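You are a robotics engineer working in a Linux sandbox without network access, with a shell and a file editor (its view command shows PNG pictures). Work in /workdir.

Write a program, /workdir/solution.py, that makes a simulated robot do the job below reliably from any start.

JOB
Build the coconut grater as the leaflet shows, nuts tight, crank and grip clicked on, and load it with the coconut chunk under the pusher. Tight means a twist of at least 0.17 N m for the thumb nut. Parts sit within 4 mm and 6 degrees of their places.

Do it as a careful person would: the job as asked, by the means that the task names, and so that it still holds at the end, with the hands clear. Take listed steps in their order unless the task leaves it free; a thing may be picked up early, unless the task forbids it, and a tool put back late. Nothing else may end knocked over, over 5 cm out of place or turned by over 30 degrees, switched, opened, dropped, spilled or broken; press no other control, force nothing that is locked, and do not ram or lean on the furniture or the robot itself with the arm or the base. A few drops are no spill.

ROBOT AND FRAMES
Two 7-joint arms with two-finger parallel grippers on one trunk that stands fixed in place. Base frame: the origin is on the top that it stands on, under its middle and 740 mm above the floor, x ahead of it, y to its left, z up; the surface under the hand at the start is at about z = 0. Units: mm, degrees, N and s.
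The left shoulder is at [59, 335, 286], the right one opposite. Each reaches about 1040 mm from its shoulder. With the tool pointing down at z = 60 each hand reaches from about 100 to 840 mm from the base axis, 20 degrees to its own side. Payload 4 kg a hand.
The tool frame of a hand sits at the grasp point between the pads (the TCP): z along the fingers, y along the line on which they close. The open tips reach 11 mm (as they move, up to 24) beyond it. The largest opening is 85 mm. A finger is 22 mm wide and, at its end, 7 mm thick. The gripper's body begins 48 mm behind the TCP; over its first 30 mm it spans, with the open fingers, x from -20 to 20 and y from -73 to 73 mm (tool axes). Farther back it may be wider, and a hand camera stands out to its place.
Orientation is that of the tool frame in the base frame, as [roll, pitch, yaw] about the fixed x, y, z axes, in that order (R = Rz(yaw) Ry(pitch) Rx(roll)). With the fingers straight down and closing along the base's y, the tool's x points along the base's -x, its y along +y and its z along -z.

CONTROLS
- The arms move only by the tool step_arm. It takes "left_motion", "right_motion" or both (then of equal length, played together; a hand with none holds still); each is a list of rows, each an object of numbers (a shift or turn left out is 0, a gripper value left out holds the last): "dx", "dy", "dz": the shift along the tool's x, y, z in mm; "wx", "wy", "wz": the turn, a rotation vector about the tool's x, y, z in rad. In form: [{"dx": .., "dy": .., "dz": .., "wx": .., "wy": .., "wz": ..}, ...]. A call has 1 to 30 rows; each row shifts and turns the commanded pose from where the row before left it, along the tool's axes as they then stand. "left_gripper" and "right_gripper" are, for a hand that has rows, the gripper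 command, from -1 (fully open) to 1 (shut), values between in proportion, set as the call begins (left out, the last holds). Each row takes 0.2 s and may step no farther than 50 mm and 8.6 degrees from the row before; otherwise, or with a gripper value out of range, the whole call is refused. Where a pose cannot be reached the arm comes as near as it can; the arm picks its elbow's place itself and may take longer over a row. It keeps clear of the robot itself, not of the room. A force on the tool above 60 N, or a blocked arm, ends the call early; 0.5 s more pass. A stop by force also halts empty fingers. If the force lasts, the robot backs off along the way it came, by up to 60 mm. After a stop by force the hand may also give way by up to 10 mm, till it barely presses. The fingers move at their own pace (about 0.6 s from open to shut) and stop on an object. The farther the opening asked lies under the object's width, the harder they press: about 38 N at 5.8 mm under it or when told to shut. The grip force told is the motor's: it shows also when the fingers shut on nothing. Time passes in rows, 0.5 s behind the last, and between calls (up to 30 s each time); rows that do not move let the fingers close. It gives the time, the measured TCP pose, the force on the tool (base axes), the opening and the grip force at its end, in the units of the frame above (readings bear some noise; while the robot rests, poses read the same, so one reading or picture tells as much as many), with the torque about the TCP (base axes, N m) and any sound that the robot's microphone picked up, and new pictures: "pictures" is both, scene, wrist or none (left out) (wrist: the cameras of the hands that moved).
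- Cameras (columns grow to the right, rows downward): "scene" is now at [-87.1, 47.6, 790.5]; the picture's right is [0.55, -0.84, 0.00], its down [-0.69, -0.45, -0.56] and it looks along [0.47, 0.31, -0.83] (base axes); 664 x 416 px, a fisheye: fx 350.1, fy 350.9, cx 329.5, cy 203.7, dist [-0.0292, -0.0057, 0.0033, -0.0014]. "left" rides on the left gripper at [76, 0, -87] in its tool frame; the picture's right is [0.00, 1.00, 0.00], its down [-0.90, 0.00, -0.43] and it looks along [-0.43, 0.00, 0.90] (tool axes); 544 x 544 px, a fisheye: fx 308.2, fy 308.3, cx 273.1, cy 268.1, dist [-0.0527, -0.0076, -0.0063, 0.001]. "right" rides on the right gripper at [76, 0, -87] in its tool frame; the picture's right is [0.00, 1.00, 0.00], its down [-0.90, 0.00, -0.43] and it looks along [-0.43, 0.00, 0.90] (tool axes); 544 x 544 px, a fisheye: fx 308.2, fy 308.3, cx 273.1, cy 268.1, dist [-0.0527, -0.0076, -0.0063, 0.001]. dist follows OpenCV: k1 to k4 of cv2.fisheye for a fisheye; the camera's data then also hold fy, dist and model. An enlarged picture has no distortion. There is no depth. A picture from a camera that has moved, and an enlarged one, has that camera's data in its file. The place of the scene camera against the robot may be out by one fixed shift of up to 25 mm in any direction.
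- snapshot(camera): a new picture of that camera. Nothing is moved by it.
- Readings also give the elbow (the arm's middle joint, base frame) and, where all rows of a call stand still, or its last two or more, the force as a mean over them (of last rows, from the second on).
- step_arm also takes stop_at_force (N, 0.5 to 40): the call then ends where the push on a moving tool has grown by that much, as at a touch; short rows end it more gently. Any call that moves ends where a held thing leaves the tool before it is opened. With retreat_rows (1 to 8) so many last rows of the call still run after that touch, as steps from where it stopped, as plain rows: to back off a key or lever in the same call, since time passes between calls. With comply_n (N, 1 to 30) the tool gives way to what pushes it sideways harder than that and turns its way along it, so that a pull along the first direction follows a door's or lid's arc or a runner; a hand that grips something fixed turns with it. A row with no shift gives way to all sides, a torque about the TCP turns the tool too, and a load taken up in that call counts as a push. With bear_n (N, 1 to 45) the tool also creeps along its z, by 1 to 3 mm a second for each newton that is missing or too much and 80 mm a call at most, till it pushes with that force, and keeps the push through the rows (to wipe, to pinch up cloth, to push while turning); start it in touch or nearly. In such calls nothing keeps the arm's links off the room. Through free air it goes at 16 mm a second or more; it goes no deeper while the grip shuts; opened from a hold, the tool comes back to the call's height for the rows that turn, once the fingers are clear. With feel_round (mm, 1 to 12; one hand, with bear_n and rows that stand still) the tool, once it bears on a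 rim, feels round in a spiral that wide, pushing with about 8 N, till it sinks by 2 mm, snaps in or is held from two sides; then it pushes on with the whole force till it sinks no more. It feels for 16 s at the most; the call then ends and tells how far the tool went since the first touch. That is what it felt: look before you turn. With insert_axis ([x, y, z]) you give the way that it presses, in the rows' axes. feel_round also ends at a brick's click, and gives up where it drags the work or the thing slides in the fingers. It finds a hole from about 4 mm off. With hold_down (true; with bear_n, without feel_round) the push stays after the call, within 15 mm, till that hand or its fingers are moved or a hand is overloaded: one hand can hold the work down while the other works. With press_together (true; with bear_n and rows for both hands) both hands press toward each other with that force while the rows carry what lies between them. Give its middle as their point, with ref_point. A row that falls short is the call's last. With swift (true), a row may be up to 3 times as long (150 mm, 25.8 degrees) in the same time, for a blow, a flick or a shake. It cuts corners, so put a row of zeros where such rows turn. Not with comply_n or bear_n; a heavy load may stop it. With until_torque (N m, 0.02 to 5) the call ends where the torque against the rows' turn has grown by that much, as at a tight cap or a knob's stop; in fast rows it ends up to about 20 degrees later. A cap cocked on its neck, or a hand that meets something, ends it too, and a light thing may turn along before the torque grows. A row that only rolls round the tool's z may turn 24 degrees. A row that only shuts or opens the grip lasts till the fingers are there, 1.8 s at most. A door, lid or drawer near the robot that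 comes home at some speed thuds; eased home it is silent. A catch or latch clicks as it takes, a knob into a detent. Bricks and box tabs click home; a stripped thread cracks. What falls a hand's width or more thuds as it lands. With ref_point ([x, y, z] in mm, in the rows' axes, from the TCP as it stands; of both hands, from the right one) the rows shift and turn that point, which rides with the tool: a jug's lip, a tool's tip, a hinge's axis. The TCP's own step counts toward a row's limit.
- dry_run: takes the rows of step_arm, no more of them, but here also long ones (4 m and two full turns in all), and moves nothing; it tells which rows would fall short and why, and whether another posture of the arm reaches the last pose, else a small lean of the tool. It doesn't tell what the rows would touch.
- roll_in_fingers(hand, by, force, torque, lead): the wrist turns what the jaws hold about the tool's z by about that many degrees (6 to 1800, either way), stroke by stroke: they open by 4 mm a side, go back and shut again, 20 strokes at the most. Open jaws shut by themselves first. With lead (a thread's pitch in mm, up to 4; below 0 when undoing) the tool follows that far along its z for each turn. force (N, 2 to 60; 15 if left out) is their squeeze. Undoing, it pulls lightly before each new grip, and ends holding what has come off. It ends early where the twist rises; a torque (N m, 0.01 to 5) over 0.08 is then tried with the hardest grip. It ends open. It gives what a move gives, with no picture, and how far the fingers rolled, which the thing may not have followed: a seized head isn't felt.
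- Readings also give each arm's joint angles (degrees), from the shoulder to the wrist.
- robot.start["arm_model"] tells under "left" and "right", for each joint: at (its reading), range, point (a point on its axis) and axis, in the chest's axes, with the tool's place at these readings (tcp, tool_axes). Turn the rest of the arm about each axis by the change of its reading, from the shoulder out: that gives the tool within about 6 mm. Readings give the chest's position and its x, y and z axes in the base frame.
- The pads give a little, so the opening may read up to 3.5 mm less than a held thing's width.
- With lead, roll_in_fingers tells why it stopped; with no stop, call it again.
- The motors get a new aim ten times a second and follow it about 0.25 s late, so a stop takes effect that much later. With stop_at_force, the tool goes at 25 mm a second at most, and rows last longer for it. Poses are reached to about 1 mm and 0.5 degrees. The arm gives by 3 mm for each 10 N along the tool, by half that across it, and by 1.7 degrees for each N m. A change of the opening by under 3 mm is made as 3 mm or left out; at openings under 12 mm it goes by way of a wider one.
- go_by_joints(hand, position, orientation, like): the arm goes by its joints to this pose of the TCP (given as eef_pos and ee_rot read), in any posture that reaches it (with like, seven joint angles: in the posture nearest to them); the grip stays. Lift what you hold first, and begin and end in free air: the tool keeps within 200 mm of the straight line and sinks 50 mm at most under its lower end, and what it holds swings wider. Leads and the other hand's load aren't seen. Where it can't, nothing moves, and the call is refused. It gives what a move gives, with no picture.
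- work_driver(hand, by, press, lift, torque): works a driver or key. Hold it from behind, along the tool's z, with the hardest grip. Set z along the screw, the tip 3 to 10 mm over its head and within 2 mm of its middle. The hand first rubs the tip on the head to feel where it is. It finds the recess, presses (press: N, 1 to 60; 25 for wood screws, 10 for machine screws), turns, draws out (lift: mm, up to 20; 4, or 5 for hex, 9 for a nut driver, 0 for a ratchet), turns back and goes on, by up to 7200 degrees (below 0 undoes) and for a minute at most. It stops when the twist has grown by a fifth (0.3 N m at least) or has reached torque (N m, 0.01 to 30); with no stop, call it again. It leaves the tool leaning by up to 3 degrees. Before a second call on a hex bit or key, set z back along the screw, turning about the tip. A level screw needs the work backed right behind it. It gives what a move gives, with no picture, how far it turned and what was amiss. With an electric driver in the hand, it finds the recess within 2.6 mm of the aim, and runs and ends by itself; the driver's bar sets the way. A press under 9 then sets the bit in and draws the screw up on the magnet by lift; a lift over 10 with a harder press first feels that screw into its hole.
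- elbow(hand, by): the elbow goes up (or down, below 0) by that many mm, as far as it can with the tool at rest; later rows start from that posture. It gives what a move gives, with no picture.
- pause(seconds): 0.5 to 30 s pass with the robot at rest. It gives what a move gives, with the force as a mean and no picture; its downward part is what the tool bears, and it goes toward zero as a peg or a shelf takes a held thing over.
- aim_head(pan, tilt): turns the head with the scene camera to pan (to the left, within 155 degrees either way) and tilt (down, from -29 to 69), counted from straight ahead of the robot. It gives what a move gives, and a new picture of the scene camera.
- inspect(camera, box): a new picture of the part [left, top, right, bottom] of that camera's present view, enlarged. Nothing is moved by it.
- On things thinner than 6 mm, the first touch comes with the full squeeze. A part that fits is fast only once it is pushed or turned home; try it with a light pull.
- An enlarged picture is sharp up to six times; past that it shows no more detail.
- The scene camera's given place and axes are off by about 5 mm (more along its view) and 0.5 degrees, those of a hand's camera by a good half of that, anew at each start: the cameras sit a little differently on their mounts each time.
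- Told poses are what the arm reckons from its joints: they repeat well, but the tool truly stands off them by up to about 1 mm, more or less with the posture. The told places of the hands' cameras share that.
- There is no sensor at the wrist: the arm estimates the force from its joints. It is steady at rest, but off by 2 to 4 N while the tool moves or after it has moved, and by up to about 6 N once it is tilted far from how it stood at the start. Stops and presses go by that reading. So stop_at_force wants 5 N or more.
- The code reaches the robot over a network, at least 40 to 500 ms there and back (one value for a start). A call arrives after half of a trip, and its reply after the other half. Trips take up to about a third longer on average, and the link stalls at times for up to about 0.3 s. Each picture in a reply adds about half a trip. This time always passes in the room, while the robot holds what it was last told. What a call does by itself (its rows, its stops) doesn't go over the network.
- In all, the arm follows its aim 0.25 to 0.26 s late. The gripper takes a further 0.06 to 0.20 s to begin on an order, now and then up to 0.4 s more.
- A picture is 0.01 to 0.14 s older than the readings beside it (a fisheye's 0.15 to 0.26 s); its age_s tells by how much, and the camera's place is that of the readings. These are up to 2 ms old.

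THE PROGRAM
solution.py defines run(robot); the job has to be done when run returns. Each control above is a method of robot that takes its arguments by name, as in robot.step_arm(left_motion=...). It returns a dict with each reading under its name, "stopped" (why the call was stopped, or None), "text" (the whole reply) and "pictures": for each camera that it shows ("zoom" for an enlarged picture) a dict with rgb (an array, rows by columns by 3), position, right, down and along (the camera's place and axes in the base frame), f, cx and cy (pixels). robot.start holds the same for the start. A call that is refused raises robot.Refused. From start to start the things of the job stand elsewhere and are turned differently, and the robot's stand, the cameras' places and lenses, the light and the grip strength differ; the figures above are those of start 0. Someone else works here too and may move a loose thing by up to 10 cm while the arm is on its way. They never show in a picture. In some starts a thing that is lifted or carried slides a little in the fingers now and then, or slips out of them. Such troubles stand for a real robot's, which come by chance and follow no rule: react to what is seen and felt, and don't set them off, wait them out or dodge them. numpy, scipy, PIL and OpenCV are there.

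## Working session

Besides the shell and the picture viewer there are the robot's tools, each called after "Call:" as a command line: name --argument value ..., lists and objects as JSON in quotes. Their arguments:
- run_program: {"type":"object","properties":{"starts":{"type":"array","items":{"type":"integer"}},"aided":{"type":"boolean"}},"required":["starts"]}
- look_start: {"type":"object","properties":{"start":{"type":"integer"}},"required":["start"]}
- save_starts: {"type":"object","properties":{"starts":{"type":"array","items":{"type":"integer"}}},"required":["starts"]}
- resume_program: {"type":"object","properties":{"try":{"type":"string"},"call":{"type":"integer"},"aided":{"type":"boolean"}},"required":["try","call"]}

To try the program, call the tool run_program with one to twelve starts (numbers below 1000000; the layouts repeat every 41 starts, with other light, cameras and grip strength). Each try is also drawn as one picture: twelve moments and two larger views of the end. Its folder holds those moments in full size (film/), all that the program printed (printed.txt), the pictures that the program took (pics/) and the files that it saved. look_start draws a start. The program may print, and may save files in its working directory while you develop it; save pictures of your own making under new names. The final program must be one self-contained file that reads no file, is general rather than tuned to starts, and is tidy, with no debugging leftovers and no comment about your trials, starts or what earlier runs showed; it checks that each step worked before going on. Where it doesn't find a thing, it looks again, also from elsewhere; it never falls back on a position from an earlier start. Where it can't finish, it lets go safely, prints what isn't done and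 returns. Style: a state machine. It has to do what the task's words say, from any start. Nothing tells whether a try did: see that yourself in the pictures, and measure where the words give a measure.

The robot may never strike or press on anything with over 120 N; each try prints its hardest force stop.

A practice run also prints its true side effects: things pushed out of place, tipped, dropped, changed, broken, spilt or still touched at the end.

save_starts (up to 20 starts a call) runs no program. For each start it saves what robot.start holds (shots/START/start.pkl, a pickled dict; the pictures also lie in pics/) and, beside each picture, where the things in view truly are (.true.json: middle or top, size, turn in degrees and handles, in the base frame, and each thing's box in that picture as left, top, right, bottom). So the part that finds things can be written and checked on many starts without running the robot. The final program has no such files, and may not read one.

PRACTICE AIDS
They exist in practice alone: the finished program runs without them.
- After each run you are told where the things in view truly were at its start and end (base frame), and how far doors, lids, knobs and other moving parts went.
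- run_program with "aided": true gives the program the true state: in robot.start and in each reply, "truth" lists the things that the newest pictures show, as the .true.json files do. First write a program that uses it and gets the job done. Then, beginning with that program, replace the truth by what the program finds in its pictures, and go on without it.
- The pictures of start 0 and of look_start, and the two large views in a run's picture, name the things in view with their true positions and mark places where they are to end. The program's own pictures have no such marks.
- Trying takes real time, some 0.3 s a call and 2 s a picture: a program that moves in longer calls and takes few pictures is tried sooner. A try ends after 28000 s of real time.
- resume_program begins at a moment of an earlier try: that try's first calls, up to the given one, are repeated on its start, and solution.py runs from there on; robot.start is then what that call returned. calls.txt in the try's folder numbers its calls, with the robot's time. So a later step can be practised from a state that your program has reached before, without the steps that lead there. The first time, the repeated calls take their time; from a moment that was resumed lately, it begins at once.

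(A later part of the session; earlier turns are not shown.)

```bash
cd /workdir; cat src/h_scene.py src/f_arm.py
```

```text
# ----------------------------------------------------------------------------
# What is known about the table: the furniture, the parts and their places.
# ----------------------------------------------------------------------------

RESTING_SPAN = 406.0
TABLE_DEPTH = 635.0
STAND = Solids().add(np.eye(4), [
    rod(52, 0, 25), rod(30, 0, 400), rod(30, 400, 800), box((-20, -30, 0), (70, 30, 110)),
    *(rod(61, 0, 340, 60, y) for y in (330, -330))])


@dataclass(eq=False)
class Part:
    """A part, with its seat on its host and the way (in the host's frame) and length of its travel there.

    play: how far it may sit off its seat, along and about its own axes, and slack: how far at the most.
    turns: the turns about its seat in which it may be brought, if not just those in which it looks the same.
    peg: if it goes onto a peg of its host, the radius of a ball that holds this peg.
    trace: where it was when it last went missing.
    """
    kind: Kind
    host: 'Part' = None
    seat: np.ndarray = None
    travel: float = 0.0
    way: np.ndarray = field(default_factory=lambda: -Z)
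    fastening: str = 'rests'
    turns: list = None
    swings: bool = False
    peg: float = 0.0
    play: tuple = (1.2, 1.2, 1.0, 1.2, 1.2, 2.0)
    slack: float = 3.5

    pose: np.ndarray = None
    held: np.ndarray = None
    trace: np.ndarray = None
    lost: bool = True
    propped: bool = False
    mapped: bool = False
    unreached: bool = False
    doubtful: bool = False
    checked: bool = False
    fitted: bool = False
    moves: int = 0
    misses: int = 0
    tries: int = 0
    failures: list = field(default_factory=list)
    rivals: list = field(default_factory=list)

    @property
    def known(self):
        return not self.lost and (self.host is None or not self.fitted or self.host.known)

    @property
    def target(self):
        return self.host.pose @ self.seat

    @property
    def ideal(self):
        return self.pose if self.host is None else self.host.ideal @ self.seat

    @property
    def inward(self):
        return self.host.pose[:3, :3] @ self.way

    @property
    def peg_middle(self):
        """In the host's frame."""
        return self.seat[:3, 3] - self.way * self.travel / 2

    @property
    def swung(self):
        """By how many degrees the part stands turned about its seat."""
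        return heading((inverse(self.ideal) @ self.pose)[:3, 0])

    @property
    def upset(self):
        """Whether the part lies otherwise than usual."""
        turns = np.array(self.kind.symmetries)
        return all(((rest @ turns)[:, 2, :3] @ self.pose[2, :3]).max() < 0.9 for rest in self.kind.rests[:self.kind.usual])

    @property
    def lineage(self):
        """The parts that carry this one, from the base up, and itself."""
        return [self] if self.host is None else self.host.lineage + [self]

    @property
    def middle(self):
        return apply(self.pose, self.kind.shape.middle)

    def corners(self, T=None):
        return apply(self.pose if T is None else T, self.kind.shape.corners)

    def swing_range(self):
        """The poses to which the part may have swung since it was last seen."""
        if not self.swings:
            return [self.pose]
        angles = np.sign(self.swung or 1) * np.arange(max(abs(self.swung), 24), -36, -12)
        return [self.target @ turn(Z, angle) for angle in angles]

    def extent(self):
        return np.concatenate([self.corners(T) for T in self.swing_range()])


def leaflet():
    """The parts in the order of the leaflet's steps."""
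    kinds = make_kinds()
    base = Part(kinds['base'], fitted=True, play=(2, 2, 0.5, 0, 0, 1))
    bowl = Part(kinds['bowl'], base, shift(-33, 0, 16), 5)
    post = Part(kinds['post'], base, shift(40, 0, 16), 30, play=(0.6, 0.6, 0.4, 0.6, 0.6, 1.2))
    pin = Part(kinds['pin'], base, shift(40, -23.5, 32) @ turn(X, 90), 49, Y, 'slides', play=(0.8, 0.8, 1.5, 1, 1, 6))
    cradle = Part(kinds['cradle'], post, shift(0, 0, 85), 16, peg=22, play=(1.2, 1.2, 0.6, 1.5, 1.5, 3.5))
    drum = Part(kinds['drum'], cradle, shift(-34, 0, 49.3) @ turn(Y, 90), 25, play=(0.6, 0.6, 1.5, 0.8, 0.8, 0))
    hood = Part(kinds['hood'], cradle, shift(0, 0, 49.5), 25, play=(0.8, 0.8, 0.6, 0.7, 0.7, 1))
    nuts = [Part(kinds['nut'], cradle, shift(0, y, 57.5), 12.5, fastening='screws', turns=about_z(2), peg=10)
            for y in (-56, 56)]
    crank = Part(kinds['crank'], drum, shift(0, 0, 78.5), 14, fastening='clicks', swings=True, peg=22,
                 turns=[turn(Z, angle) for angle in range(-120, 121, 30)], play=(0.7, 0.7, 1, 1, 1, 1.5))
    grip = Part(kinds['grip'], crank, shift(69, 0, 9.2), 22.5, fastening='clicks', peg=22)
    chunk = Part(kinds['chunk'], hood, shift(0, 0, 24.5), 54, fastening='drops', play=(3.5, 3.5, 1.2, 5, 5, 6), slack=10)
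    pusher = Part(kinds['pusher'], hood, shift(0, 0, 48.2), 30, fastening='drops', play=(1.2, 1.2, 1.5, 2, 2, 3), slack=5)
    return [base, bowl, post, pin, cradle, drum, hood, *nuts, crank, grip, chunk, pusher]


class Scene:
    def __init__(self):
        self.parts = leaflet()
        self.furniture = Solids()
        self.clutter = Solids().add(np.eye(4), [box((0, -900, 0), (700, 900, 170))])
        self.area = self.heights = None
        self.lookouts, self.decoys = [], []

    @property
    def base(self):
        return self.parts[0]

    @property
    def bowl(self):
        return self.parts[1]

    @property
    def hood(self):
        return self.parts[-1].host

    @property
    def grip(self):
        return self.parts[-3]

    @property
    def due(self):
        return next((part for part in self.parts if not part.fitted), None)

    def furnish(self, ys, fronts):
        """Sets up the walls beside the table, the leaflets that lean at its back, the stand, and a bar to winding round it.

        From the shoulders up, the walls leave at least the room that the resting arms take.
        """
        left, right = ys[-1] + 8, ys[0] + 5
        self.furniture = Solids().add(np.eye(4), [
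            box((-900, left, -100), (1100, 900, 240)), box((-900, max(left, RESTING_SPAN), 240), (1100, 900, 1600)),
            box((-900, -900, -100), (1100, right, 240)), box((-900, -900, 240), (1100, min(right, -RESTING_SPAN), 1600)),
            box((fronts.max() + 190, -900, -100), (1200, 900, 1600)), box((-900, -30, 0), (0, 30, 900))]) + STAND
        for span in np.array_split(np.arange(len(ys)), min(len(ys), 6)):
            self.furniture.add(shift(fronts[span].min() + 3) @ turn(Y, 26.6),
                               [box((0, ys[span[0]] - 15, -20), (120, ys[span[-1]] + 15, 300))])
        x, y = GRID[..., 0], GRID[..., 1]
        rear = np.median(fronts) - TABLE_DEPTH
        self.area = (y > right + 20) & (y < left - 16) & (x < np.interp(y, ys, fronts) - 8) & (x > rear + 18)
        depths = 30 + (np.median(fronts) - 30) * np.array([0.25, 0.75])
        self.lookouts = [np.array([x, y, 20]) for k, y in enumerate(np.linspace(left - 155, right + 150, 4))
                         for x in np.roll(depths, k)]

    def sort_clutter(self, focus=None):
        """Takes the parts that lie where they were surveyed off the map of heights; the rest of it is clutter.

        The clutter round a focus is boxed in tightly.
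        """
        cells = GRID[::3, ::3]
        probes = cells.reshape(-1, 1, 3) + np.array([8, 30, 55])[:, None] * Z
        near = self.solids(lambda part: part.known and part.trace is None).clearance(probes, np.zeros(3)) < 22
        self.heights[near.reshape(self.heights.shape)] = 0
        labels = cv2.connectedComponents((self.heights > 0).astype(np.uint8))[1]
        tight = np.isin(labels, [] if focus is None else labels[np.linalg.norm(cells - focus, axis=2) < 130])
        self.clutter = Solids().add(np.eye(4), boxes_round(self.heights * ~tight) + tiles_round(self.heights * tight))
        for decoy in self.decoys:
            self.clutter.add(decoy.pose, decoy.kind.solids)

    def solids(self, chosen):
        solids = Solids()
        for part in self.parts:
            if part.pose is not None and part.held is None and chosen(part):
                solids.add(part.pose, part.kind.solids)
        return solids

    def around(self, but=None):
        """All that stands round the grater."""
        return self.furniture + self.clutter + self.solids(lambda p: not p.fitted and p is not but)

    def built(self, but=None):
        return self.solids(lambda p: p.fitted and but not in p.lineage)

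    def workspace(self):
        """The room that the grater will take, with that for sliding in the pin, the crank and its grip."""
        return Solids().add(self.base.pose, [box((-95, -60, 0), (95, 60, 60)), box((-5, -150, 0), (85, 70, 280)),
                                             box((85, -45, 0), (230, 45, 280))])

    def group(self, part):
        """The part and all that is fitted on it."""
        return [p for p in self.parts if p is part or (p.fitted and part in p.lineage)]

    def appearance(self, part):
        """The part's kind, in the shape that it has with all that is fitted on it."""
        group = self.group(part)
        if len(group) == 1:
            return part.kind
        pieces = [piece.placed(inverse(part.pose) @ p.pose) for p in group for piece in p.kind.shape.pieces]
        return replace(part.kind, shape=Shape(pieces))

    def move(self, part, T):
        if part.pose is not None:
            for p in self.group(part)[1:]:
                p.pose = T @ inverse(part.pose) @ p.pose
        part.pose = T

    def ahead(self, part):
        """A copy of the scene as it will be when that part is due."""
        scene = copy.copy(self)
        scene.parts = [copy.copy(p) for p in self.parts]
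        for k, p in enumerate(scene.parts[1:], 1):
            p.host = scene.parts[self.parts.index(p.host)]
            if k < self.parts.index(part) and not p.fitted:
                p.pose, p.fitted, p.held = p.target, True, None
        return scene

    def screened(self, view, *shown, about=None):
        """The view, knowing that parts near the ones shown, or about a point, may hide them."""
        about = shown[0].middle if about is None else about
        near = [p for p in self.parts if p.known and p not in shown and np.linalg.norm(p.middle - about) < 260]
        twin = copy.copy(view)
        twin.screens = np.concatenate([view.screens] + [apply(p.pose, p.kind.shape.triangles) for p in near])
        return twin


# ----------------------------------------------------------------------------
# Moving an arm and looking through its camera.
# ----------------------------------------------------------------------------

class Link:
    """The robot and its latest readings."""

    def __init__(self, robot):
        self.robot, self.readings = robot, dict(robot.start)
        self.heard = ''

    def call(self, control, **arguments):
        reply = getattr(self.robot, control)(**arguments)
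        self.readings.update(reply)
        self.heard += ' '.join(line for line in reply['text'].splitlines() if line.startswith('heard'))
        return reply


def between(A, B, shares):
    """Poses on the straight way from A to B."""
    twist = to_twist(inverse(A) @ B)
    return [A @ from_twist(share * twist) for share in shares]


def eased(A, B, stride):
    """Rows of at most stride mm and a few degrees from A to B, starting and ending gently."""
    distance, angle = gap(A, B)
    count = math.ceil(max(distance / stride, angle / 4.5, 1e-3))
    weights = np.array([0.5] + [1.0] * (count - 1) + [0.35, 0.15])
    return between(A, B, np.cumsum(weights) / weights.sum())


def paced(A, B, stride):
    count = math.ceil(max(gap(A, B)[0] / stride, gap(A, B)[1] / 3, 1e-3))
    return between(A, B, np.arange(1, count + 1) / count)


class Arm:
    def __init__(self, link, side):
        self.link, self.side = link, side
        self.chain = Chain(link.readings, side)
        self.aim = self.tool
        self.lens = View(link.readings['pictures'][side])
        self.camera = inverse(self.tool) @ self.lens.told
        self.mount = np.eye(4)
        self.load = np.zeros((0, 4))
        self.way_out, self.shunned, self.balked = [], [], None
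        self.rest = np.radians([0, -15, 0, 68, 0, 92, 0]) * self.chain.signs

    def reading(self, name):
        return np.array(self.link.readings[f'{self.side}_{name}'], float)

    @property
    def tool(self):
        return pose(self.reading('eef_pos'), Rotation.from_euler('xyz', self.reading('ee_rot'), degrees=True).as_matrix())

    @property
    def joints(self):
        return np.radians(self.reading('joint angles'))

    @property
    def width(self):
        return float(np.clip(self.reading('grip_width'), 0, OPEN))

    @property
    def force(self):
        return self.reading('wrist_force')

    @property
    def resting(self):
        return bool(np.abs(self.joints - self.rest).max() < 0.2)

    def tool_at(self, joints):
        return self.chain.forward(joints[None])[0][0]

    def spheres(self):
        return np.concatenate([hand_spheres(self.width), self.load])

    def shuns(self, tools):
        """Tells which poses of the tool are like one that the robot has refused to go to."""
        like = np.zeros(tools.shape[:-2], bool)
        for T in self.shunned:
            like |= (np.linalg.norm((tools - T)[..., :3, 3], axis=-1) < 25) & ((tools * T)[..., :3, :3].sum((-1, -2)) > 2.93)
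        return like

    def screens(self):
        """The triangles of the gripper, in its own frame."""
        return np.concatenate([linkage(self.width), Shape(pads(self.width)).triangles])

    def follow(self, poses, width=None, **options):
        """Goes through the poses, one a row. Tells why the arm was stopped, if it was."""
        if width is not None:
            options[f'{self.side}_gripper'] = float(np.clip(1 - 2 * width / OPEN, -1, 1))
        for first in range(0, len(poses), 30):
            rows = []
            for T in poses[first:first + 30]:
                twist = to_twist(inverse(self.aim) @ T).round(7)
                rows.append(dict(zip(('dx', 'dy', 'dz', 'wx', 'wy', 'wz'), twist.tolist())))
                self.aim = T
            stopped = self.link.call('step_arm', **{f'{self.side}_motion': rows}, **options)['stopped']
            if stopped:
                self.aim = self.tool
                return stopped
        return None

    def glide(self, *targets, stride=28.0, width=None):
        """Goes through free air, straight from target to target."""
        poses = [T for A, B in zip((self.aim, *targets), targets) for T in eased(A, B, stride)]
        stopped = self.follow(poses + poses[-1:], width)
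        if stopped or gap(self.tool, targets[-1])[0] > 4:
            self.aim = self.tool
            raise Mishap(f'the {self.side} arm did not get through ({stopped or "it fell short"})')

    def feel(self, target, force, stride=5.0):
        """Goes slowly toward the target; tells whether something stopped it."""
        return bool(self.follow(paced(self.aim, target, stride), stop_at_force=force))

    def set_jaws(self, width):
        self.follow([self.aim] * 3, width)

    def back_out(self):
        """Goes gently back along the way that the hand came in by."""
        self.aim, targets, self.way_out = self.tool, self.way_out, []
        return not any(self.feel(target, 25) for target in targets)

    def go(self, goal, more_legs=0):
        """Goes straight to a posture by the joints, in legs so short that the robot keeps to that way."""
        start, self.balked = self.joints, None
        count = math.ceil((np.abs(goal - start) / np.radians((40, 40, 40, 40, 40, 40, 80))).max()) + more_legs
        for joints in np.linspace(start, goal, count + 1)[1:]:
            T = self.tool_at(joints)
            angles = Rotation.from_matrix(T[:3, :3]).as_euler('xyz', degrees=True)
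            try:
                stopped = self.link.call('go_by_joints', hand=self.side, position=T[:3, 3].tolist(),
                                         orientation=angles.tolist(), like=np.degrees(joints).tolist())['stopped']
            except self.link.robot.Refused:
                self.balked = joints
                return False
            self.aim = self.tool
            if stopped:
                raise Mishap(f'the {self.side} arm was stopped on its way ({stopped})')
            if np.abs(self.joints - joints).max() > 0.2:
                return False
        return True

    def look(self, points):
        """An enlarged picture that holds these points."""
        self.lens.pose = self.tool @ self.camera @ self.mount
        pixels = np.clip(self.lens.project(points), 0, self.lens.size - 1)
        side = int(np.clip(np.ptp(pixels, axis=0).max() + 24, 110, self.lens.size.min()))
        corner = np.clip((pixels.min(0) + pixels.max(0) - side) // 2, 0, self.lens.size - side).astype(int)
        reply = self.link.call('inspect', camera=self.side, box=[*corner.tolist(), *(corner + side).tolist()])
        return self.view(reply['pictures']['zoom'])

    def look_wide(self):
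        return self.view(self.link.call('snapshot', camera=self.side)['pictures'][self.side])

    def view(self, picture):
        view = View(picture, self.mount)
        view.screens = apply(self.tool, self.screens())
        return view

    def calibrate(self):
        """Finds how the camera sits on the hand from where it sees the open pads, with their rubber faces."""
        width, best = float(self.reading('grip_width')), 0.6
        shape, self.mount = Shape(pads(width, (0.4, 1.95, 7.1))), np.eye(4)
        for slack in (4.5, 3, 3):
            views = [self.look(apply(self.tool, pad.vertices)) for pad in pads(width)]
            camera = views[0].told
            local = inverse(camera) @ self.tool
            for view in views:
                view.pose, view.screens = camera, np.zeros((0, 3, 3))
            guess = camera @ inverse(self.mount) @ local
            seen, _ = locate(views, shape, guess, (slack, slack, 1.4 * slack, 0, 0, 0), camera, seeds=8)
            sights = [(view, shape, lambda values: camera @ from_twist(values) @ local) for view in views]
            error, score = fit(sights, (3, 3, 5, 0.005, 0.005, 0.005), (0.7, 0.5, 0.35, 0.35),
                               to_twist(inverse(camera) @ seen @ inverse(local)))
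            if score > best:
                self.mount, best = inverse(from_twist(error)), score
            if best > 0.8:
                break
        return best > 0.6


class Mishap(Exception):
    """Something did not go as planned."""
```

```bash
cd /workdir; sed -n 296,322p src/k_job.py; grep -n -i -A14 "chunk\b\|pusher" src/c_parts.py | sed -n 1,120p; cat dev/hook.py
```

```text
            self.part.failures.append((self.arm.side, self.plan.grasp))
        self.part.unreached = not self.part.unreached
        raise Mishap(f'there is no way to the {self.part.kind.label}')

    def nudge(self):
        """Pushes a cornered part a short way out with the fingers shut."""
        part, arm = self.part, self.arm
        _, start, end, _ = self.plan.path
        part.moves += 1
        self.lose(part)
        arm.set_jaws(0)
        arm.way_out = [arm.tool]
        arm.glide(start @ shift(0, 0, -45))
        if arm.feel(start, 8) and gap(arm.tool, start)[0] > 3:
            self.fail('or something beside it met the fingers')
        arm.feel(end, 12, 4)
        part.pose = moved(part.pose, (arm.tool - start)[:3, 3])
        arm.way_out = [between(arm.tool, start, [0.1])[0] @ LOOK]
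        arm.back_out()
        return State.CHOOSE

    def grasp(self):
        """Closes in on the part in two steps, looking before each, and grips it."""
        part, arm, grasp = self.part, self.arm, self.plan.grasp
        arm.set_jaws(grasp.opening)
        arm.way_out = [arm.tool]
        for slack, least in ((4, 0.66), (1.2, 0.55)):
278:        'chunk': Kind(
279:            'coconut chunk', [('white', 0), ('brown', 20.7)], 0.88,
280-            Shape([block((-11.9, -11.9, 0), (11.9, 11.9, 20.8), 2), block((-11.9, -11.9, 20.8), (11.9, 11.9, 23.6), 1.2)]),
281-            [box((-12, -12, 0), (12, 12, 24))], about_z(4),
282-            grasps((0, 0, 23.6), -Z, X, 24, 6.5, leans)[::2] + all_round((0, 0, 12), X, 24, -3)[::2]
283-            + all_round((0, 0, 12), Z, 24, -3, cost=1)[:8],
284-            [-Z, X, Z], delicate=True),
285:        'pusher': Kind(
286:            'pusher', [('wood', 0)], 0.82,
287-            Shape([block((-16, -16, 0), (16, 16, 39.8)),
288-                   lathe([(0, 39.8), (8, 39.8), (8, 51), (14, 54), (14, 64), (8, 69), (0, 69)])]),
289-            [box((-16, -16, 0), (16, 16, 40)), rod(14, 40, 69)], about_z(4),
290-            grasps((0, 0, 40), -Z, X, 32, 7.5, leans)[::2] + all_round((0, 0, 24), X, 32)[::2]
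291-            + all_round((0, 0, 34.5), Z, 69, 5, 360, 2),
292-            [-Z, X, Z]),
293-    }
294-
295-

# ================= dev hook =================
import pickle, base64, traceback, time as _time, zlib, io
from PIL import Image
np.set_printoptions(precision=1,suppress=True,linewidth=200)
def wrap(d): return (d+180)%360-180
DEV=dict(calls=0,pics=0,link=None,verbose=False,truth={},quiet=False)
LOG=open('log.txt','w',buffering=1)
def P(*a): print('[%d %.0fs]'%(DEV['calls'],DEV['link'].readings['time']),*a,file=LOG)
_print=print
def print(*a,**k):
    if k: return _print(*a,**k)
    _print('[%d]'%DEV['calls'],*a); P('!!',*a)
    import sys; e=sys.exc_info()[1]
    if e is not None and not isinstance(e,Mishap): _print(traceback.format_exc()[-700:]); DEV['bugs']=DEV.get('bugs',0)+1
def show(T):
    return '%s rpy%s'%(T[:3,3].round(1),Rotation.from_matrix(T[:3,:3]).as_euler('xyz',degrees=True).round(1))
def delta(A,B):
    return 'd%s r%s'%((B[:3,3]-A[:3,3]).round(1),np.degrees(Rotation.from_matrix(B[:3,:3]@A[:3,:3].T).as_rotvec()).round(1))
_call=Link.call
def call(self,control,**a):
    t0=self.readings['time']; q0={h:np.array(self.readings[h+'_joint angles']) for h in('left','right')}
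    try: r=_call(self,control,**a)
    except Exception as e:
        P('REFUSED',control,str(e)[:60],a.get('hand',''),q0.get(a.get('hand'),''),np.round(a.get('like',0)),np.round(a.get('position',0))); raise
    DEV['calls']+=1
    extra=[l[:90] for l in r['text'].split('\n') if not l.startswith(('time','left_','right_','chest','head','left joints','right joints','truth'))]
    if control=='go_by_joints':
        h=a['hand']; q=np.array(r[h+'_joint angles'])
        if DEV['verbose'] or r['stopped'] or abs(q-a['like']).max()>4 or 'heard' in r['text']: P('  go',h,'dq %.0f'%abs(q-q0[h]).max(),'off %.1f'%abs(q-a['like']).max(),q.round(),r[h+'_eef_pos'],extra)
    elif control=='step_arm':
        for h in('left','right'):
          if h+'_motion' in a:
            if DEV['state']=='INSERT':
                arm=DEV['job'].arm; e=(arm.tool-arm.aim)[:3,3]; w=DEV['job'].part.inward; P('  lag',(e-w*(e@w)).round(1),'%.1f'%(e@w),'%.1f deg'%gap(arm.tool,arm.aim)[1])
            if extra or r['stopped'] or DEV['verbose'] or 'stop_at_force' in a or DEV['state'] in('CLICK','TURN_CRANK') or (DEV['state']=='GRASP' and r[h+'_grip_force']>3):
                P('  step',h,len(a[h+'_motion']),{k[-7:]:round(v,2) if isinstance(v,float) else v for k,v in a.items() if 'motion' not in k},r[h+'_eef_pos'],'F',r[h+'_wrist_force'],'w',r[h+'_grip_width'],r[h+'_grip_force'],extra or '')
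    elif control not in('inspect','snapshot','aim_head'):
        h=a.get('hand','left')
        P('  ',control,'pos',r[h+'_eef_pos'],r[h+'_ee_rot'],'w',r[h+'_grip_width'],extra)
    return r
Link.call=call
def overlay(view,items):
    im=view.rgb.copy()
    for shape,T,col in items:
        p,_,s=shape.outline(apply(inverse(T),view.eye),700); w=apply(T,p); w=w[unhidden(w,view.eye,view.screens)]
        for u in view.project(w):
            if 0<=u[0]<im.shape[1]-1 and 0<=u[1]<im.shape[0]-1: im[int(round(u[1])),int(round(u[0]))]=col
    return im
_locate=locate
def near_truth(name,mid):
    ts=[t for t in DEV['link'].readings.get('truth',[]) if t['name'].endswith(name) and 'top' not in t['name'] and 'mill' not in t['name']]
    if not ts: return ''
    t=min(ts,key=lambda t:np.linalg.norm(t['centre']-mid)); return 'err%s y%s t%s'%((mid-t['centre']).round(1),t.get('yaw'),t.get('tilt'))
def locate(views,shape,guess,spread,frame=None,**k):
    T,s=_locate(views,shape,guess,spread,frame,**k); DEV.setdefault('scores',[]).append((T,s))
    job=DEV.get('job'); name=next((p.kind.label for p in job.scene.parts if p.kind.shape.pieces is shape.pieces),'group').split()[-1]
    if not DEV['quiet']:
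        DEV['pics']+=1
        P('  locate',name+('PEG' if shape.focus else ''),'%.2f'%s,delta(guess,T),near_truth(name,apply(T,(shape.low+shape.high)/2)),'#%d'%DEV['pics'])
        Image.fromarray(overlay(views[0],[(shape,T,(0,0,255))])).save('L%03d_%s.jpg'%(DEV['pics'],name),quality=85)
    return T,s
_recognise=recognise
def recognise(view,blob,wanted):
    DEV['quiet']=True; s=_recognise(view,blob,wanted); DEV['quiet']=False; DEV['pics']+=1
    name=s.kind.label.split()[-1] if s else 'none'
    P('  blob',blob.mean(0)[:2].round(),len(blob),name,'%.2f'%s.merit if s else '',near_truth(name,s.middle) if s else '','#%d'%DEV['pics'])
    Image.fromarray(overlay(view,[(s.kind.shape,s.pose,(0,0,255))] if s else [])).save('R%03d_%s.jpg'%(DEV['pics'],name),quality=80)
    return s
_prop_up=prop_up
def prop_up(view,sighting,supports):
    DEV['quiet']=True; s=_prop_up(view,sighting,supports); DEV['quiet']=False
    if s is not sighting:
        DEV['pics']+=1; name=s.kind.label.split()[-1]
        P('  propped',name,'%.2f>%.2f'%(sighting.merit,s.merit),'tilt %.0f'%angle_between(s.pose[:3,2],Z),near_truth(name,s.middle),'#%d'%DEV['pics'])
        Image.fromarray(overlay(view,[(s.kind.shape,s.pose,(0,0,255))])).save('R%03d_p%s.jpg'%(DEV['pics'],name),quality=80)
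    return s
_swing=Job.sight_swing
def sight_swing(self,view,crank):
    DEV['quiet']=True; DEV['scores']=[]; r=_swing(self,view,crank); DEV['quiet']=False; DEV['pics']+=1
    P('  swing',r,'%.1f'%crank.swung,' '.join('%.0f:%.0f'%(heading((inverse(crank.ideal)@T)[:3,0]),100*s) for T,s in DEV['scores']),near_truth('crank',crank.middle),'#%d'%DEV['pics'])
    Image.fromarray(overlay(view,[(crank.kind.shape,crank.pose,(0,0,255))])).save('L%03d_swing.jpg'%DEV['pics'],quality=85)
    return r
Job.sight_swing=sight_swing
_preference=preference
def preference(*a):
    v=_preference(*a); P('  preference %.0f'%v); return v
_merit_of=merit_of
def merit_of(*a):
    v=_merit_of(*a)
    if not DEV['quiet']: P('  merit %.2f'%v)
    return v
def fixed(job):
    d={('cls',k):v for k,v in globals().items() if isinstance(v,type)}
    d['link',]=job.link
    for a in job.arms: d['chain',a.side]=a.chain; d['lens',a.side]=a.lens
    for p in job.scene.parts:
        d['kind',p.kind.label]=p.kind
        for i,g in enumerate(p.kind.grasps): d['grasp',p.kind.label,i]=g
    d['shut',]=SHUT
    for i,g in enumerate(CHUTE_GRASPS): d['chute',i]=g
    for i,g in enumerate(CRANK_PIN_GRASPS): d['crankpin',i]=g
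    return d
def save_state(job,state):
    ids={id(v):k for k,v in fixed(job).items()}
    class Pk(pickle.Pickler):
        def persistent_id(s,o): return repr(ids[id(o)]) if id(o) in ids else None
    b=io.BytesIO(); Pk(b,2).dump(dict(state=state.name,calls=DEV['calls'],job=vars(job),heard=job.link.heard,readings={k:v for k,v in job.link.readings.items() if k not in('pictures','text')}))
    open('state_%04d_%s.pkl'%(DEV['calls'],state.name),'wb').write(zlib.compress(b.getvalue()))
def load_state(job,data):
    objs={repr(k):v for k,v in fixed(job).items()}
    class Up(pickle.Unpickler):
        def persistent_load(s,k): return objs[k]
    d=Up(io.BytesIO(zlib.decompress(data))).load(); vars(job).update(d['job']); DEV['calls']=d['calls']; DEV['readings']=d.get('readings'); job.link.heard=d['heard']
    for p,q in zip(job.scene.parts,leaflet()):
        for k in('seat','travel','play','turns','peg','slack'): setattr(p,k,getattr(q,k))
    for pl in [job.plan,job.helper]+job.plans:
        if pl: vars(pl).setdefault('path',None)
    for p in job.scene.parts:
        if p.lost and p.pose is not None and p.trace is None: p.trace=p.middle
    for a in job.arms: vars(a).setdefault('shunned',[]); vars(a).setdefault('balked',None)
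    return State[d['state']]
def wrap_states(cls):
    for st in State:
        n=st.name.lower()
        if hasattr(cls,n):
            def make(f,st):
                def g(self):
                    DEV['state']=st.name
                    if st.name in('CHOOSE','GRASP','CARRY','ALIGN','INSERT','SCREW','CLICK','VERIFY','RECOVER','STEADY','SEARCH','FINISH','TURN_CRANK','RELEASE','GO_TO_CRANK','MAP','STUDY'): save_state(self,st)
                    pl=self.plan
                    P(st.name,self.part.kind.label if self.part and st.name not in('CHOOSE','STUDY','SEARCH') else '',
                      '%s %.1f %s'%(pl.arm.side,pl.price,pl.arm.tool[:3,2].round(2).tolist()) if st.name in('GRASP','ALIGN','SET_DOWN') else '')
                    if DEV.get('stop') and DEV['stop'](self,st): return State.DONE
                    if DEV.get('bugs',0)>1 or self.mishaps>DEV.get('mishaps',9) or _time.process_time()>DEV.get('cpu',900) or self.link.readings['time']>DEV.get('simtime',2600):
                        print('DEV LIMIT'); return State.DONE
                    if st.name=='SEARCH':
                        DEV['searches']=DEV.get('searches',0)+1
                        if DEV['searches']>14: print('DEV LIMIT searches'); return State.DONE
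                    return f(self)
                return g
            setattr(cls,n,make(getattr(cls,n),st))
class Resumed:
    def __init__(s,robot,first):
        s.__dict__['r']=robot; s.__dict__['start']={**first,**robot.start,'pictures':first['pictures']}
    def __getattr__(s,n): return getattr(s.r,n)
def run(robot):
    cls=globals().get('DevJob',Job); wrap_states(cls)
    blob=globals().get('BLOB') and pickle.loads(zlib.decompress(base64.b64decode(BLOB)))
    if blob: robot=Resumed(robot,blob['first'])
    else:
        first=dict(robot.start); first['pictures']={k:{**v,'rgb':np.zeros_like(v['rgb'])} for k,v in first['pictures'].items()}; first.pop('truth',None)
        pickle.dump(first,open('first.pkl','wb'))
    job=cls(robot); DEV['job']=job; DEV['link']=job.link
    if blob: pickle.dump(blob['first'],open('first.pkl','wb'))
    t=_time.process_time()
    try:
        if blob:
            st=load_state(job,blob['state'])
            if hasattr(job,'resumed'): st=job.resumed(st) or st
            job.run(st)
        else: job.run()
    except Exception: print(traceback.format_exc()[-900:])
    _print('drops',sum('TESTDROP' in l for l in open('log.txt')))
    P('end; cpu %.0f s'%(_time.process_time()-t)); save_state(job,State.DONE)
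    if 'truth' in job.link.readings: audit(job)
def audit(job):
    ts=job.link.call('snapshot',camera='scene').get('truth',[]); sc=job.scene
    b=[t for t in ts if t['name'].endswith('base')]
    if not b: return P('audit: no base')
    B=shift(*b[0]['centre'][:2],0)@turn(Z,b[0]['yaw']); sc.base.pose=B; out=[]
    for p in sc.parts[1:]:
        name=p.kind.label.split()[-1]; c=[t for t in ts if t['name'].endswith(name) and 'top' not in t['name'] and 'mill' not in t['name']]
        if not c or not p.fitted: out.append(name+' ?'); continue
        want=apply(p.ideal,p.kind.shape.middle); t=min(c,key=lambda t:np.linalg.norm(t['centre']-want))
        out.append('%s%s y%.0f t%s'%(name,((t['centre']-want)@B[:3,:3]).round().astype(int).tolist(),wrap(t['yaw']-b[0]['yaw']),t['tilt']))
    P('audit',' '.join(out).replace(', ',','))
```

```bash
cd /workdir; grep -v "^$" runs/062_start99/log.txt | cut -c1-220 | sed -n 1,140p
```

```text
[644 1383s] CHOOSE  
[644 1383s] PLANS [('right', np.float64(0.5)), ('right', np.float64(0.7)), ('left', np.float64(0.6)), ('left', np.float64(0.6)), ('left', np.float64(0.8)), ('left', np.float64(0.8))]
[648 1397s] tool x in hood frame [-1.  0. -0.]
[650 1399s] SEE hood 1.30 chunk 0.99 top [-3.7 -5.8] mid [-3.7 -3.8] yaw 0.6 tilt 10.1 |  hood [-0.6  0.3  1.7] y-1 t0 chunk [-3.9 -3.2] y1 t12 #1
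[652 1404s]   step right 9 {'t_force': 8} [412.2, 169.4, 226.6] F [0.2, 0.1, 1.1] w 0.0 28.5 
[653 1404s]     in None lag [ 0.1 -0.2 -0.3] F [-1.4  0.2  0.4] w 0.0  hood [-0.6  0.3  1.7] y-1 t0 chunk [-3.9 -3.2] y1 t12
[655 1406s]     probe (0, 3) lag [ 0.1 -0.5 -0.3] F [-1.4 -0.3  0.8] w 0.0  hood [-0.6  0.3  1.7] y-1 t0 chunk [-3.9 -3.2] y1 t12
[657 1408s]     probe (0, 5) lag [-0.  -0.3 -0.5] F [-1.5 -0.2  0.9] w 0.0  hood [-0.6  0.3  1.7] y-1 t0 chunk [-3.9 -3.2] y1 t12
[659 1410s]     probe (0, 7) lag [-0.1 -0.3 -0.4] F [-1.5 -0.3  1.2] w 0.0  hood [0.4 1.4 1.7] y-1 t0 chunk [-3.9 -3.2] y0 t12
[661 1412s]     probe (0, -3) lag [ 0.6 -0.3 -0.5] F [-0.6  0.4  0.5] w 0.0  hood [-0.6  0.3  1.7] y-1 t0 chunk [-3.9 -3.2] y0 t12
[663 1414s]     probe (0, -5) lag [ 0.4 -0.2 -0.5] F [-0.6  0.9 -0.3] w 0.0  hood [ 0.5 -0.6  1.7] y-1 t0 chunk [-3.9 -2.2] y1 t13
[665 1415s]     probe (0, -7) lag [ 0.1 -0.3 -0.3] F [-0.9  0.8 -0.3] w 0.0  hood [-0.5 -1.7  1.7] y-1 t1 chunk [-2.9 -3.1] y1 t14
[667 1417s]     probe (0, 0) lag [ 0.  -0.1 -0.3] F [-1.6  0.   0.1] w 0.0  hood [-0.6  0.3  1.7] y-1 t0 chunk [-3.9 -3.2] y1 t12
[669 1419s]     probe (6, 0) lag [ 0.   0.2 -0.6] F [-2.3  0.6  0.1] w 0.0  hood [-0.6  0.3  1.7] y-1 t0 chunk [-3.9 -3.2] y1 t12
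[671 1421s]     probe (9, 0) lag [-0.1 -0.  -0.2] F [-2.1  0.2  0.4] w 0.0  hood [1.4 0.4 1.7] y-1 t1 chunk [-3.9 -3.2] y1 t12
[673 1424s]     probe (-6, 0) lag [-0.4 -0.2 -0.6] F [ 0.8 -0.5  0.2] w 0.0  hood [-0.6  0.3  1.7] y-1 t0 chunk [-3.9 -3.2] y0 t12
[675 1426s]     probe (-9, 0) lag [ 0.6 -0.  -0.5] F [ 1.  -0.2 -0.2] w 0.0  hood [-3.6  0.2  1.7] y-1 t1 chunk [-2.9 -3.1] y0 t12
[677 1428s]     probe (0, 0) lag [-0.1  0.2 -0. ] F [ 0.1  0.1 -1.4] w 0.0  hood [-0.6  0.3  1.7] y-1 t0 chunk [-3.9 -3.2] y0 t12
[680 1433s] SEE hood 1.29 chunk 1.00 top [-3.7 -5.8] mid [-3.7 -3.8] yaw 0.5 tilt 10.0 |  hood [-0.6  0.3  1.7] y-1 t0 chunk [-3.9 -3.2] y0 t12 #2
[680 1433s] DRAG press 0 dither 0 d [3.7 5. ] dyaw -0.5
[682 1439s]   step right 10 {'t_force': 8} [410.3, 171.4, 227.4] F [0.9, -0.4, -0.2] w 0.0 28.8 
[682 1439s]     above None lag [ 0.   0.1 -0.9] F [-1.7  1.8 -0.4] w 0.0 
[683 1441s]     down lag [-0.2  1.1  2.2] F [-0.6  1.6  3.5] w 0.0 
[685 1443s]     dragged lag [-0.9  0.3  1.8] F [-1.7  1.   2.3] w 0.0  hood [1.4 0.4 1.7] y-1 t1 chunk [-2.9 -1.1] y0 t2
[688 1448s] SEE hood 1.21 chunk 1.00 top [-1.8 -5.2] mid [-1.8 -3.2] yaw -0.2 tilt 9.8 |  hood [-0.6  0.3  1.7] y-1 t0 chunk [-1.9 -3.1] y0 t11 #3
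[688 1448s] RESULT [1.9 0.6] of [3.7 5. ] yaw -0.7 of -0.5
[688 1448s] DRAG press 0 dither 0 d [1.8 5. ] dyaw 0.2
[690 1453s]   step right 10 {'t_force': 8} [408.7, 170.9, 227.8] F [-0.3, 0.8, 0.0] w 0.0 28.6 
[690 1453s]     above None lag [-0.2 -0.5 -0.6] F [-1.1 -0.9 -1.1] w 0.0 
[691 1455s]     down lag [-0.5  0.3  1.9] F [-1.1 -0.6  2.4] w 0.0 
[693 1457s]     dragged lag [-1.3 -0.7  1.6] F [-1.1 -1.3  1.8] w 0.0  hood [0.4 0.4 1.7] y-1 t0 chunk [-1.9 -1.1] y0 t0
[696 1462s] SEE hood 1.26 chunk 1.00 top [-1.1 -5.8] mid [-1.1 -3.9] yaw -0.2 tilt 9.7 |  hood [-0.6  0.3  1.7] y-1 t0 chunk [-0.9 -3. ] y0 t11 #4
[696 1462s] RESULT [ 0.7 -0.6] of [1.8 5. ] yaw -0.0 of 0.2
[696 1462s] DRAG press 1.5 dither 0 d [1.1 5. ] dyaw 0.2
[698 1468s]   step right 10 {'t_force': 8} [409.4, 170.5, 228.3] F [0.4, -0.3, 1.1] w 0.0 28.8 
[698 1468s]     above None lag [-0.4 -0.6 -0.3] F [-1.1 -0.3  1.4] w 0.0 
[699 1470s]     down lag [-0.9  0.7  3.1] F [-0.5 -0.8  4.4] w 0.0 
[701 1472s]     dragged lag [-1.1 -0.7  2.7] F [-1.4 -1.   5. ] w 0.0  hood [0.4 0.4 1.7] y-1 t0 chunk [-1.9 -1.1] y0 t0
[704 1477s] SEE hood 1.29 chunk 0.99 top [-0.9 -5.8] mid [-0.9 -3.8] yaw -0.5 tilt 10.0 |  hood [-0.6  0.3  1.7] y-1 t0 chunk [-0.9 -3. ] y0 t11 #5
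[704 1477s] RESULT [0.1 0. ] of [1.1 5. ] yaw -0.3 of 0.2
[704 1477s] DRAG press 1.5 dither 0 d [0.9 5. ] dyaw 0.5
[706 1483s]   step right 10 {'t_force': 8} [409.4, 170.0, 228.4] F [-1.1, -0.3, 1.3] w 0.0 28.2 
[706 1483s]     above None lag [ 0.2 -0.5 -0.3] F [-1.3 -1.9 -0.2] w 0.0 
[707 1485s]     down lag [-0.6  0.6  3. ] F [-1.  -2.1  3.5] w 0.0 
[709 1487s]     dragged lag [-0.3 -0.3  2.7] F [-1.3 -2.1  2.7] w 0.0  hood [0.4 0.4 1.7] y-1 t0 chunk [-0.9 -1. ] y0 t0
[712 1492s] SEE hood 1.27 chunk 0.98 top [-0.3 -5.9] mid [-0.3 -3.9] yaw 0.1 tilt 10.0 |  hood [-0.6  0.3  1.7] y-1 t0 chunk [ 0.1 -3. ] y0 t12 #6
[712 1492s] RESULT [ 0.7 -0. ] of [0.9 5. ] yaw 0.6 of 0.5
[712 1492s] DRAG press 0 dither 3 d [0.3 5. ] dyaw -0.1
[714 1498s]   step right 10 {'t_force': 8} [408.6, 169.4, 228.7] F [1.2, -0.8, -0.2] w 0.0 28.9 
[714 1498s]     above None lag [ 0.4 -1.2  0. ] F [-0.1  1.1 -1.2] w 0.0 
[715 1500s]     down lag [-0.1 -0.   1.5] F [0.1 0.6 1.6] w 0.0 
[717 1503s]     dragged lag [-0.1 -0.3  1. ] F [-0.9 -0.8  1.9] w 0.0  hood [-0.6  0.3  1.7] y-1 t0 chunk [ 0.1 -2. ] y1 t0
[720 1508s] SEE hood 1.26 chunk 0.99 top [ 0.4 -5.7] mid [ 0.4 -3.7] yaw 0.9 tilt 9.8 |  hood [-0.6  0.3  1.7] y-1 t0 chunk [ 0.2 -4. ] y1 t9 #7
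[720 1508s] RESULT [0.7 0.2] of [0.3 5. ] yaw 0.8 of -0.1
[720 1508s] DRAG press 0 dither 3 d [-0.4  5. ] dyaw -0.9
[722 1514s]   step right 10 {'t_force': 8} [408.5, 169.7, 228.1] F [0.6, -0.9, 2.4] w 0.0 28.9 
[722 1514s]     above None lag [-0.1 -1.2 -0.5] F [-0.1  0.5  0.9] w 0.0 
[723 1516s]     down lag [-0.4 -0.8  1.2] F [0.3 0.5 3. ] w 0.0 
[725 1519s]     dragged lag [-0.  -0.8  1.2] F [-1.6 -1.1  2.2] w 0.0  hood [-0.6  0.3  1.7] y-1 t0 chunk [ 0.1 -2. ] y-1 t1
[728 1524s] SEE hood 1.27 chunk 0.99 top [ 0.6 -5.5] mid [ 0.6 -3.6] yaw -1.2 tilt 9.4 |  hood [-0.6  0.3  1.7] y-1 t0 chunk [ 1.2 -3.9] y-1 t8 #8
[728 1524s] RESULT [0.2 0.1] of [-0.4  5. ] yaw -2.1 of -0.9
[728 1524s] DRAG press 1.5 dither 3 d [-0.6  5. ] dyaw 1.2
[730 1529s]   step right 10 {'t_force': 8} [408.2, 169.9, 228.4] F [0.7, 0.3, 0.6] w 0.0 28.7 
[730 1529s]     above None lag [-0.3 -1.5 -0.3] F [0.3 1.2 0.2] w 0.0 
[731 1531s]     down lag [-0.4 -1.1  2.5] F [0.6 1.4 3.5] w 0.0 
[733 1535s]     dragged lag [-1.  -1.7  2.6] F [0.9 0.4 4.2] w 0.0  hood [-0.6  0.3  1.7] y-1 t0 chunk [ 0.1 -1. ] y-2 t0
[736 1540s] SEE hood 1.28 chunk 1.00 top [ 0.1 -5.6] mid [ 0.1 -3.5] yaw -2.7 tilt 10.0 |  hood [-0.6  0.3  1.7] y-1 t0 chunk [ 0.1 -3. ] y-2 t11 #9
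[736 1540s] RESULT [-0.5 -0. ] of [-0.6  5. ] yaw -1.5 of 1.2
[736 1540s] DRAG press 1.5 dither 3 d [-0.1  5. ] dyaw 2.7
[738 1545s]   step right 10 {'t_force': 8} [408.6, 170.2, 228.8] F [0.9, -0.8, 0.7] w 0.0 28.4 
[738 1545s]     above None lag [-0.4 -1.7  0.1] F [-0.8  0.9  0.9] w 0.0 
[739 1548s]     down lag [-0.9 -1.6  2.8] F [0.7 0.  4.6] w 0.0 
[741 1551s]     dragged lag [-0.4 -1.5  2.4] F [-0.9 -0.2  3.1] w 0.0  hood [0.4 1.4 1.7] y-1 t0 chunk [-0.9 -1. ] y0 t0
[744 1556s] SEE hood 1.31 chunk 0.98 top [ 0.3 -5. ] mid [ 0.3 -3. ] yaw -0.3 tilt 9.9 |  hood [-0.6  0.3  1.7] y-1 t0 chunk [ 0.1 -2. ] y0 t11 #10
[744 1556s] RESULT [0.2 0.6] of [-0.1  5. ] yaw 2.4 of 2.7
[744 1556s] PLANS [('right', np.float64(0.5)), ('right', np.float64(0.6)), ('right', np.float64(0.6)), ('right', np.float64(0.8)), ('left', np.float64(0.6)), ('left', np.float64(0.6)), ('left', np.float64(1.3)), ('left',
[747 1565s] tool x in hood frame [0. 1. 0.]
[749 1567s] SEE hood 1.29 chunk 0.99 top [ 0.1 -4.7] mid [ 0.1 -3.5] yaw -0.4 tilt 5.9 |  hood [-0.6  0.3  1.7] y-1 t0 chunk [ 0.1 -2. ] y0 t11 #11
[749 1567s] DRAG press 0 dither 0 d [-0.1  4.7] dyaw 0.4
[751 1572s]   step right 10 {'t_force': 8} [411.4, 168.4, 229.3] F [0.3, -1.6, 0.6] w 0.0 28.4 
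[751 1572s]     above None lag [-0.   0.5  0.4] F [ 0.7 -0.5  0.3] w 0.0 
[752 1574s]     down lag [-0.4  0.8  1.4] F [0.6 1.6 2.9] w 0.0 
[754 1576s]     dragged lag [-0.7 -0.2  0.8] F [ 0.2 -0.5  2.3] w 0.0  hood [-0.6  1.3  1.7] y-1 t0 chunk [ 0.1 -2. ] y0 t0
[757 1582s] SEE hood 1.22 chunk 1.00 top [-0.  -5.9] mid [-0. -4.] yaw -0.1 tilt 9.4 |  hood [-0.6  0.3  1.7] y-1 t0 chunk [ 0.2 -4. ] y0 t9 #12
[757 1582s] RESULT [-0.1 -1.2] of [-0.1  4.7] yaw 0.3 of 0.4
[757 1582s] DRAG press 0 dither 0 d [0. 5.] dyaw 0.1
[759 1588s]   step right 10 {'t_force': 8} [411.1, 168.7, 229.0] F [0.0, -1.3, 1.0] w 0.0 27.9 
[759 1588s]     above None lag [-0.3  0.2 -0. ] F [-1.4  0.8  2.1] w 0.0 
[760 1590s]     down lag [-0.7  0.4  1.4] F [-2.3  1.5  4.3] w 0.0 
[762 1593s]     dragged lag [ 0.2 -0.5  0.9] F [-2.1  0.6  2.4] w 0.0  hood [-0.6  0.3  1.7] y-1 t0 chunk [ 1.1 -1. ] y0 t0
[765 1598s] SEE hood 1.26 chunk 0.97 top [ 0.8 -6. ] mid [ 0.8 -4.1] yaw -0.2 tilt 9.6 |  hood [-0.6  0.3  1.7] y-1 t0 chunk [ 1.1 -2.9] y0 t10 #13
[765 1598s] RESULT [ 0.8 -0.1] of [0. 5.] yaw -0.1 of 0.1
[765 1598s] DRAG press 1.5 dither 0 d [-0.8  5. ] dyaw 0.2
[767 1603s]   step right 10 {'t_force': 8} [410.2, 167.7, 229.5] F [0.3, -0.4, 0.5] w 0.0 28.3 
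[767 1603s]     above None lag [ 0.1 -0.5  0.3] F [-0.1  1.   0.3] w 0.0 
[768 1605s]     down lag [-0.4  0.5  2.1] F [-0.6  2.3  2.8] w 0.0 
[770 1608s]     dragged lag [-0.2 -1.4  2.1] F [-0.  -0.   3.4] w 0.0  hood [-0.6  0.3  1.7] y-1 t0 chunk [ 1.1 -2. ] y0 t0
[773 1613s] SEE hood 1.24 chunk 1.00 top [ 0.5 -5.9] mid [ 0.5 -4. ] yaw -0.2 tilt 9.5 |  hood [-0.6  0.3  1.7] y-1 t0 chunk [ 1.2 -3.9] y0 t9 #14
[773 1613s] RESULT [-0.3  0.1] of [-0.8  5. ] yaw -0.0 of 0.2
[773 1613s] DRAG press 1.5 dither 0 d [-0.5  5. ] dyaw 0.2
[775 1618s]   step right 10 {'t_force': 8} [410.5, 167.8, 229.1] F [0.3, -0.1, 0.5] w 0.0 28.4 
[775 1618s]     above None lag [ 0.1 -0.4 -0.3] F [-0.9 -0.4  0.4] w 0.0 
[776 1620s]     down lag [-0.4  0.1  1.9] F [-0.   0.5  2.3] w 0.0 
[778 1622s]     dragged lag [-0.6 -1.4  1.7] F [ 0.3 -1.2  2.9] w 0.0  hood [-0.6  1.3  1.7] y-1 t0 chunk [ 0.1 -3. ] y0 t0
[781 1628s] SEE hood 1.24 chunk 0.99 top [ 0.2 -5.9] mid [ 0.2 -4. ] yaw 0.0 tilt 9.6 |  hood [-0.6  0.3  1.7] y-1 t0 chunk [ 0.1 -3. ] y0 t10 #15
[781 1628s] RESULT [-0.4  0. ] of [-0.5  5. ] yaw 0.2 of 0.2
[781 1628s] DRAG press 0 dither 3 d [-0.2  5. ] dyaw -0.0
[783 1633s]   step right 10 {'t_force': 8} [410.7, 167.7, 229.8] F [0.4, -1.6, 1.1] w 0.0 28.1 
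[783 1633s]     above None lag [ 0.3 -0.2  0.3] F [1.2 0.5 0.2] w 0.0 
[784 1635s]     down lag [-0.1 -0.8  1.1] F [0.4 1.5 0.6] w 0.0 
[786 1638s]     dragged lag [ 0.2 -0.5  0.8] F [ 1.3 -1.2 -0.6] w 0.0  hood [-0.6  0.3  1.7] y-1 t0 chunk [ 1.2 -4.9] y-1 t2
[789 1644s] SEE hood 1.24 chunk 0.97 top [ 0.6 -5.6] mid [ 0.6 -3.8] yaw -1.1 tilt 9.1 |  hood [-0.6  0.3  1.7] y-1 t0 chunk [ 1.2 -4.9] y-1 t2 #16
[789 1644s] RESULT [0.5 0.3] of [-0.2  5. ] yaw -1.1 of -0.0
[789 1644s] DRAG press 0 dither 3 d [-0.6  5. ] dyaw 1.1
[791 1649s]   step right 10 {'t_force': 8} [410.1, 167.7, 230.4] F [-0.1, -1.6, 0.7] w 0.0 28.8 
[791 1649s]     above None lag [ 0.1 -0.8  0.8] F [-0.4 -0.6 -0.3] w 0.0 
[792 1651s]     down lag [-0.  -0.5  0.6] F [-0.5 -0.6 -0.8] w 0.0 
[794 1654s]     dragged lag [ 0.2 -0.7  0.3] F [-1.6  0.4 -0.7] w 0.0  hood [-0.6  0.3  1.7] y-1 t0 chunk [ 2.2 -4.9] y-3 t0
[797 1659s] SEE hood 1.26 chunk 0.95 top [ 1.4 -4.5] mid [ 1.4 -3.4] yaw -2.7 tilt 5.7 |  hood [-0.6  0.3  1.7] y-1 t0 chunk [ 2.2 -4.9] y-3 t0 #17
[797 1659s] RESULT [0.8 1.1] of [-0.6  5. ] yaw -1.6 of 1.1
[797 1659s] DRAG press 1.5 dither 3 d [-1.4  4.5] dyaw 2.7
[799 1665s]   step right 10 {'t_force': 8} [409.3, 167.0, 230.2] F [0.7, -0.5, 0.5] w 0.0 28.6 
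[799 1665s]     above None lag [ 0.4 -1.   0.5] F [ 0.2  0.5 -0.4] w 0.0 
[800 1667s]     down lag [ 0.5 -1.   1.5] F [0.3 0.2 0.4] w 0.0 
[802 1670s]     dragged lag [-0.  -1.2  1.4] F [-0.2  0.3  1.2] w 0.0  hood [-0.6  0.3  1.7] y-1 t0 chunk [0. 0.] y0 t0
[805 1675s] SEE hood 1.23 chunk 0.99 top [-0.4 -4.4] mid [-0.4 -3.2] yaw -0.3 tilt 6.1 |  hood [-0.6  0.3  1.7] y-1 t0 chunk [ 0.1 -3. ] y0 t11 #18
[805 1675s] RESULT [-1.8  0.1] of [-1.4  4.5] yaw 2.4 of 2.7
[805 1675s] DRAG press 1.5 dither 3 d [0.4 4.4] dyaw 0.3
[807 1681s]   step right 10 {'t_force': 8} [409.4, 168.1, 230.4] F [0.4, -0.3, 1.1] w 0.0 28.8 
[807 1681s]     above None lag [ 0.2 -1.1  0.7] F [-0.1  0.2  0.9] w 0.0 
[808 1683s]     down lag [ 0.3 -0.8  1.4] F [-0.2  1.1  3.2] w 0.0 
[810 1686s]     dragged lag [-0.2 -1.   1.7] F [ 1.4 -0.1  4. ] w 0.0  hood [-0.6  0.3  1.7] y-1 t0 chunk [0. 0.] y0 t1
[813 1691s] SEE hood 1.23 chunk 0.98 top [-0.2 -5. ] mid [-0.2 -3.7] yaw -0.4 tilt 6.4 |  hood [-0.6  0.3  1.7] y-1 t0 chunk [ 0.1 -3. ] y0 t11 #19
[813 1691s] RESULT [ 0.2 -0.6] of [0.4 4.4] yaw -0.1 of 0.3
[813 1691s] FINISH coconut chunk 
[815 1698s] !! Not done: pusher
[815 1698s] end; cpu 8 s
[816 1698s] audit bowl[1,0,0] y38 t0 post[0,0,0] y1 t0 pin[1,-1,0] y0 t3 cradle[0,0,0] y0 t0 drum[2,0,1] y58 t90 hood[0,-1,1] y-1 t0 nut[0,0,1] y-136 t0 nut[0,0,1] y-81 t0 crank[2,-1,0] y-114 t90 grip[2,-1,1] y89 t90 chu
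```

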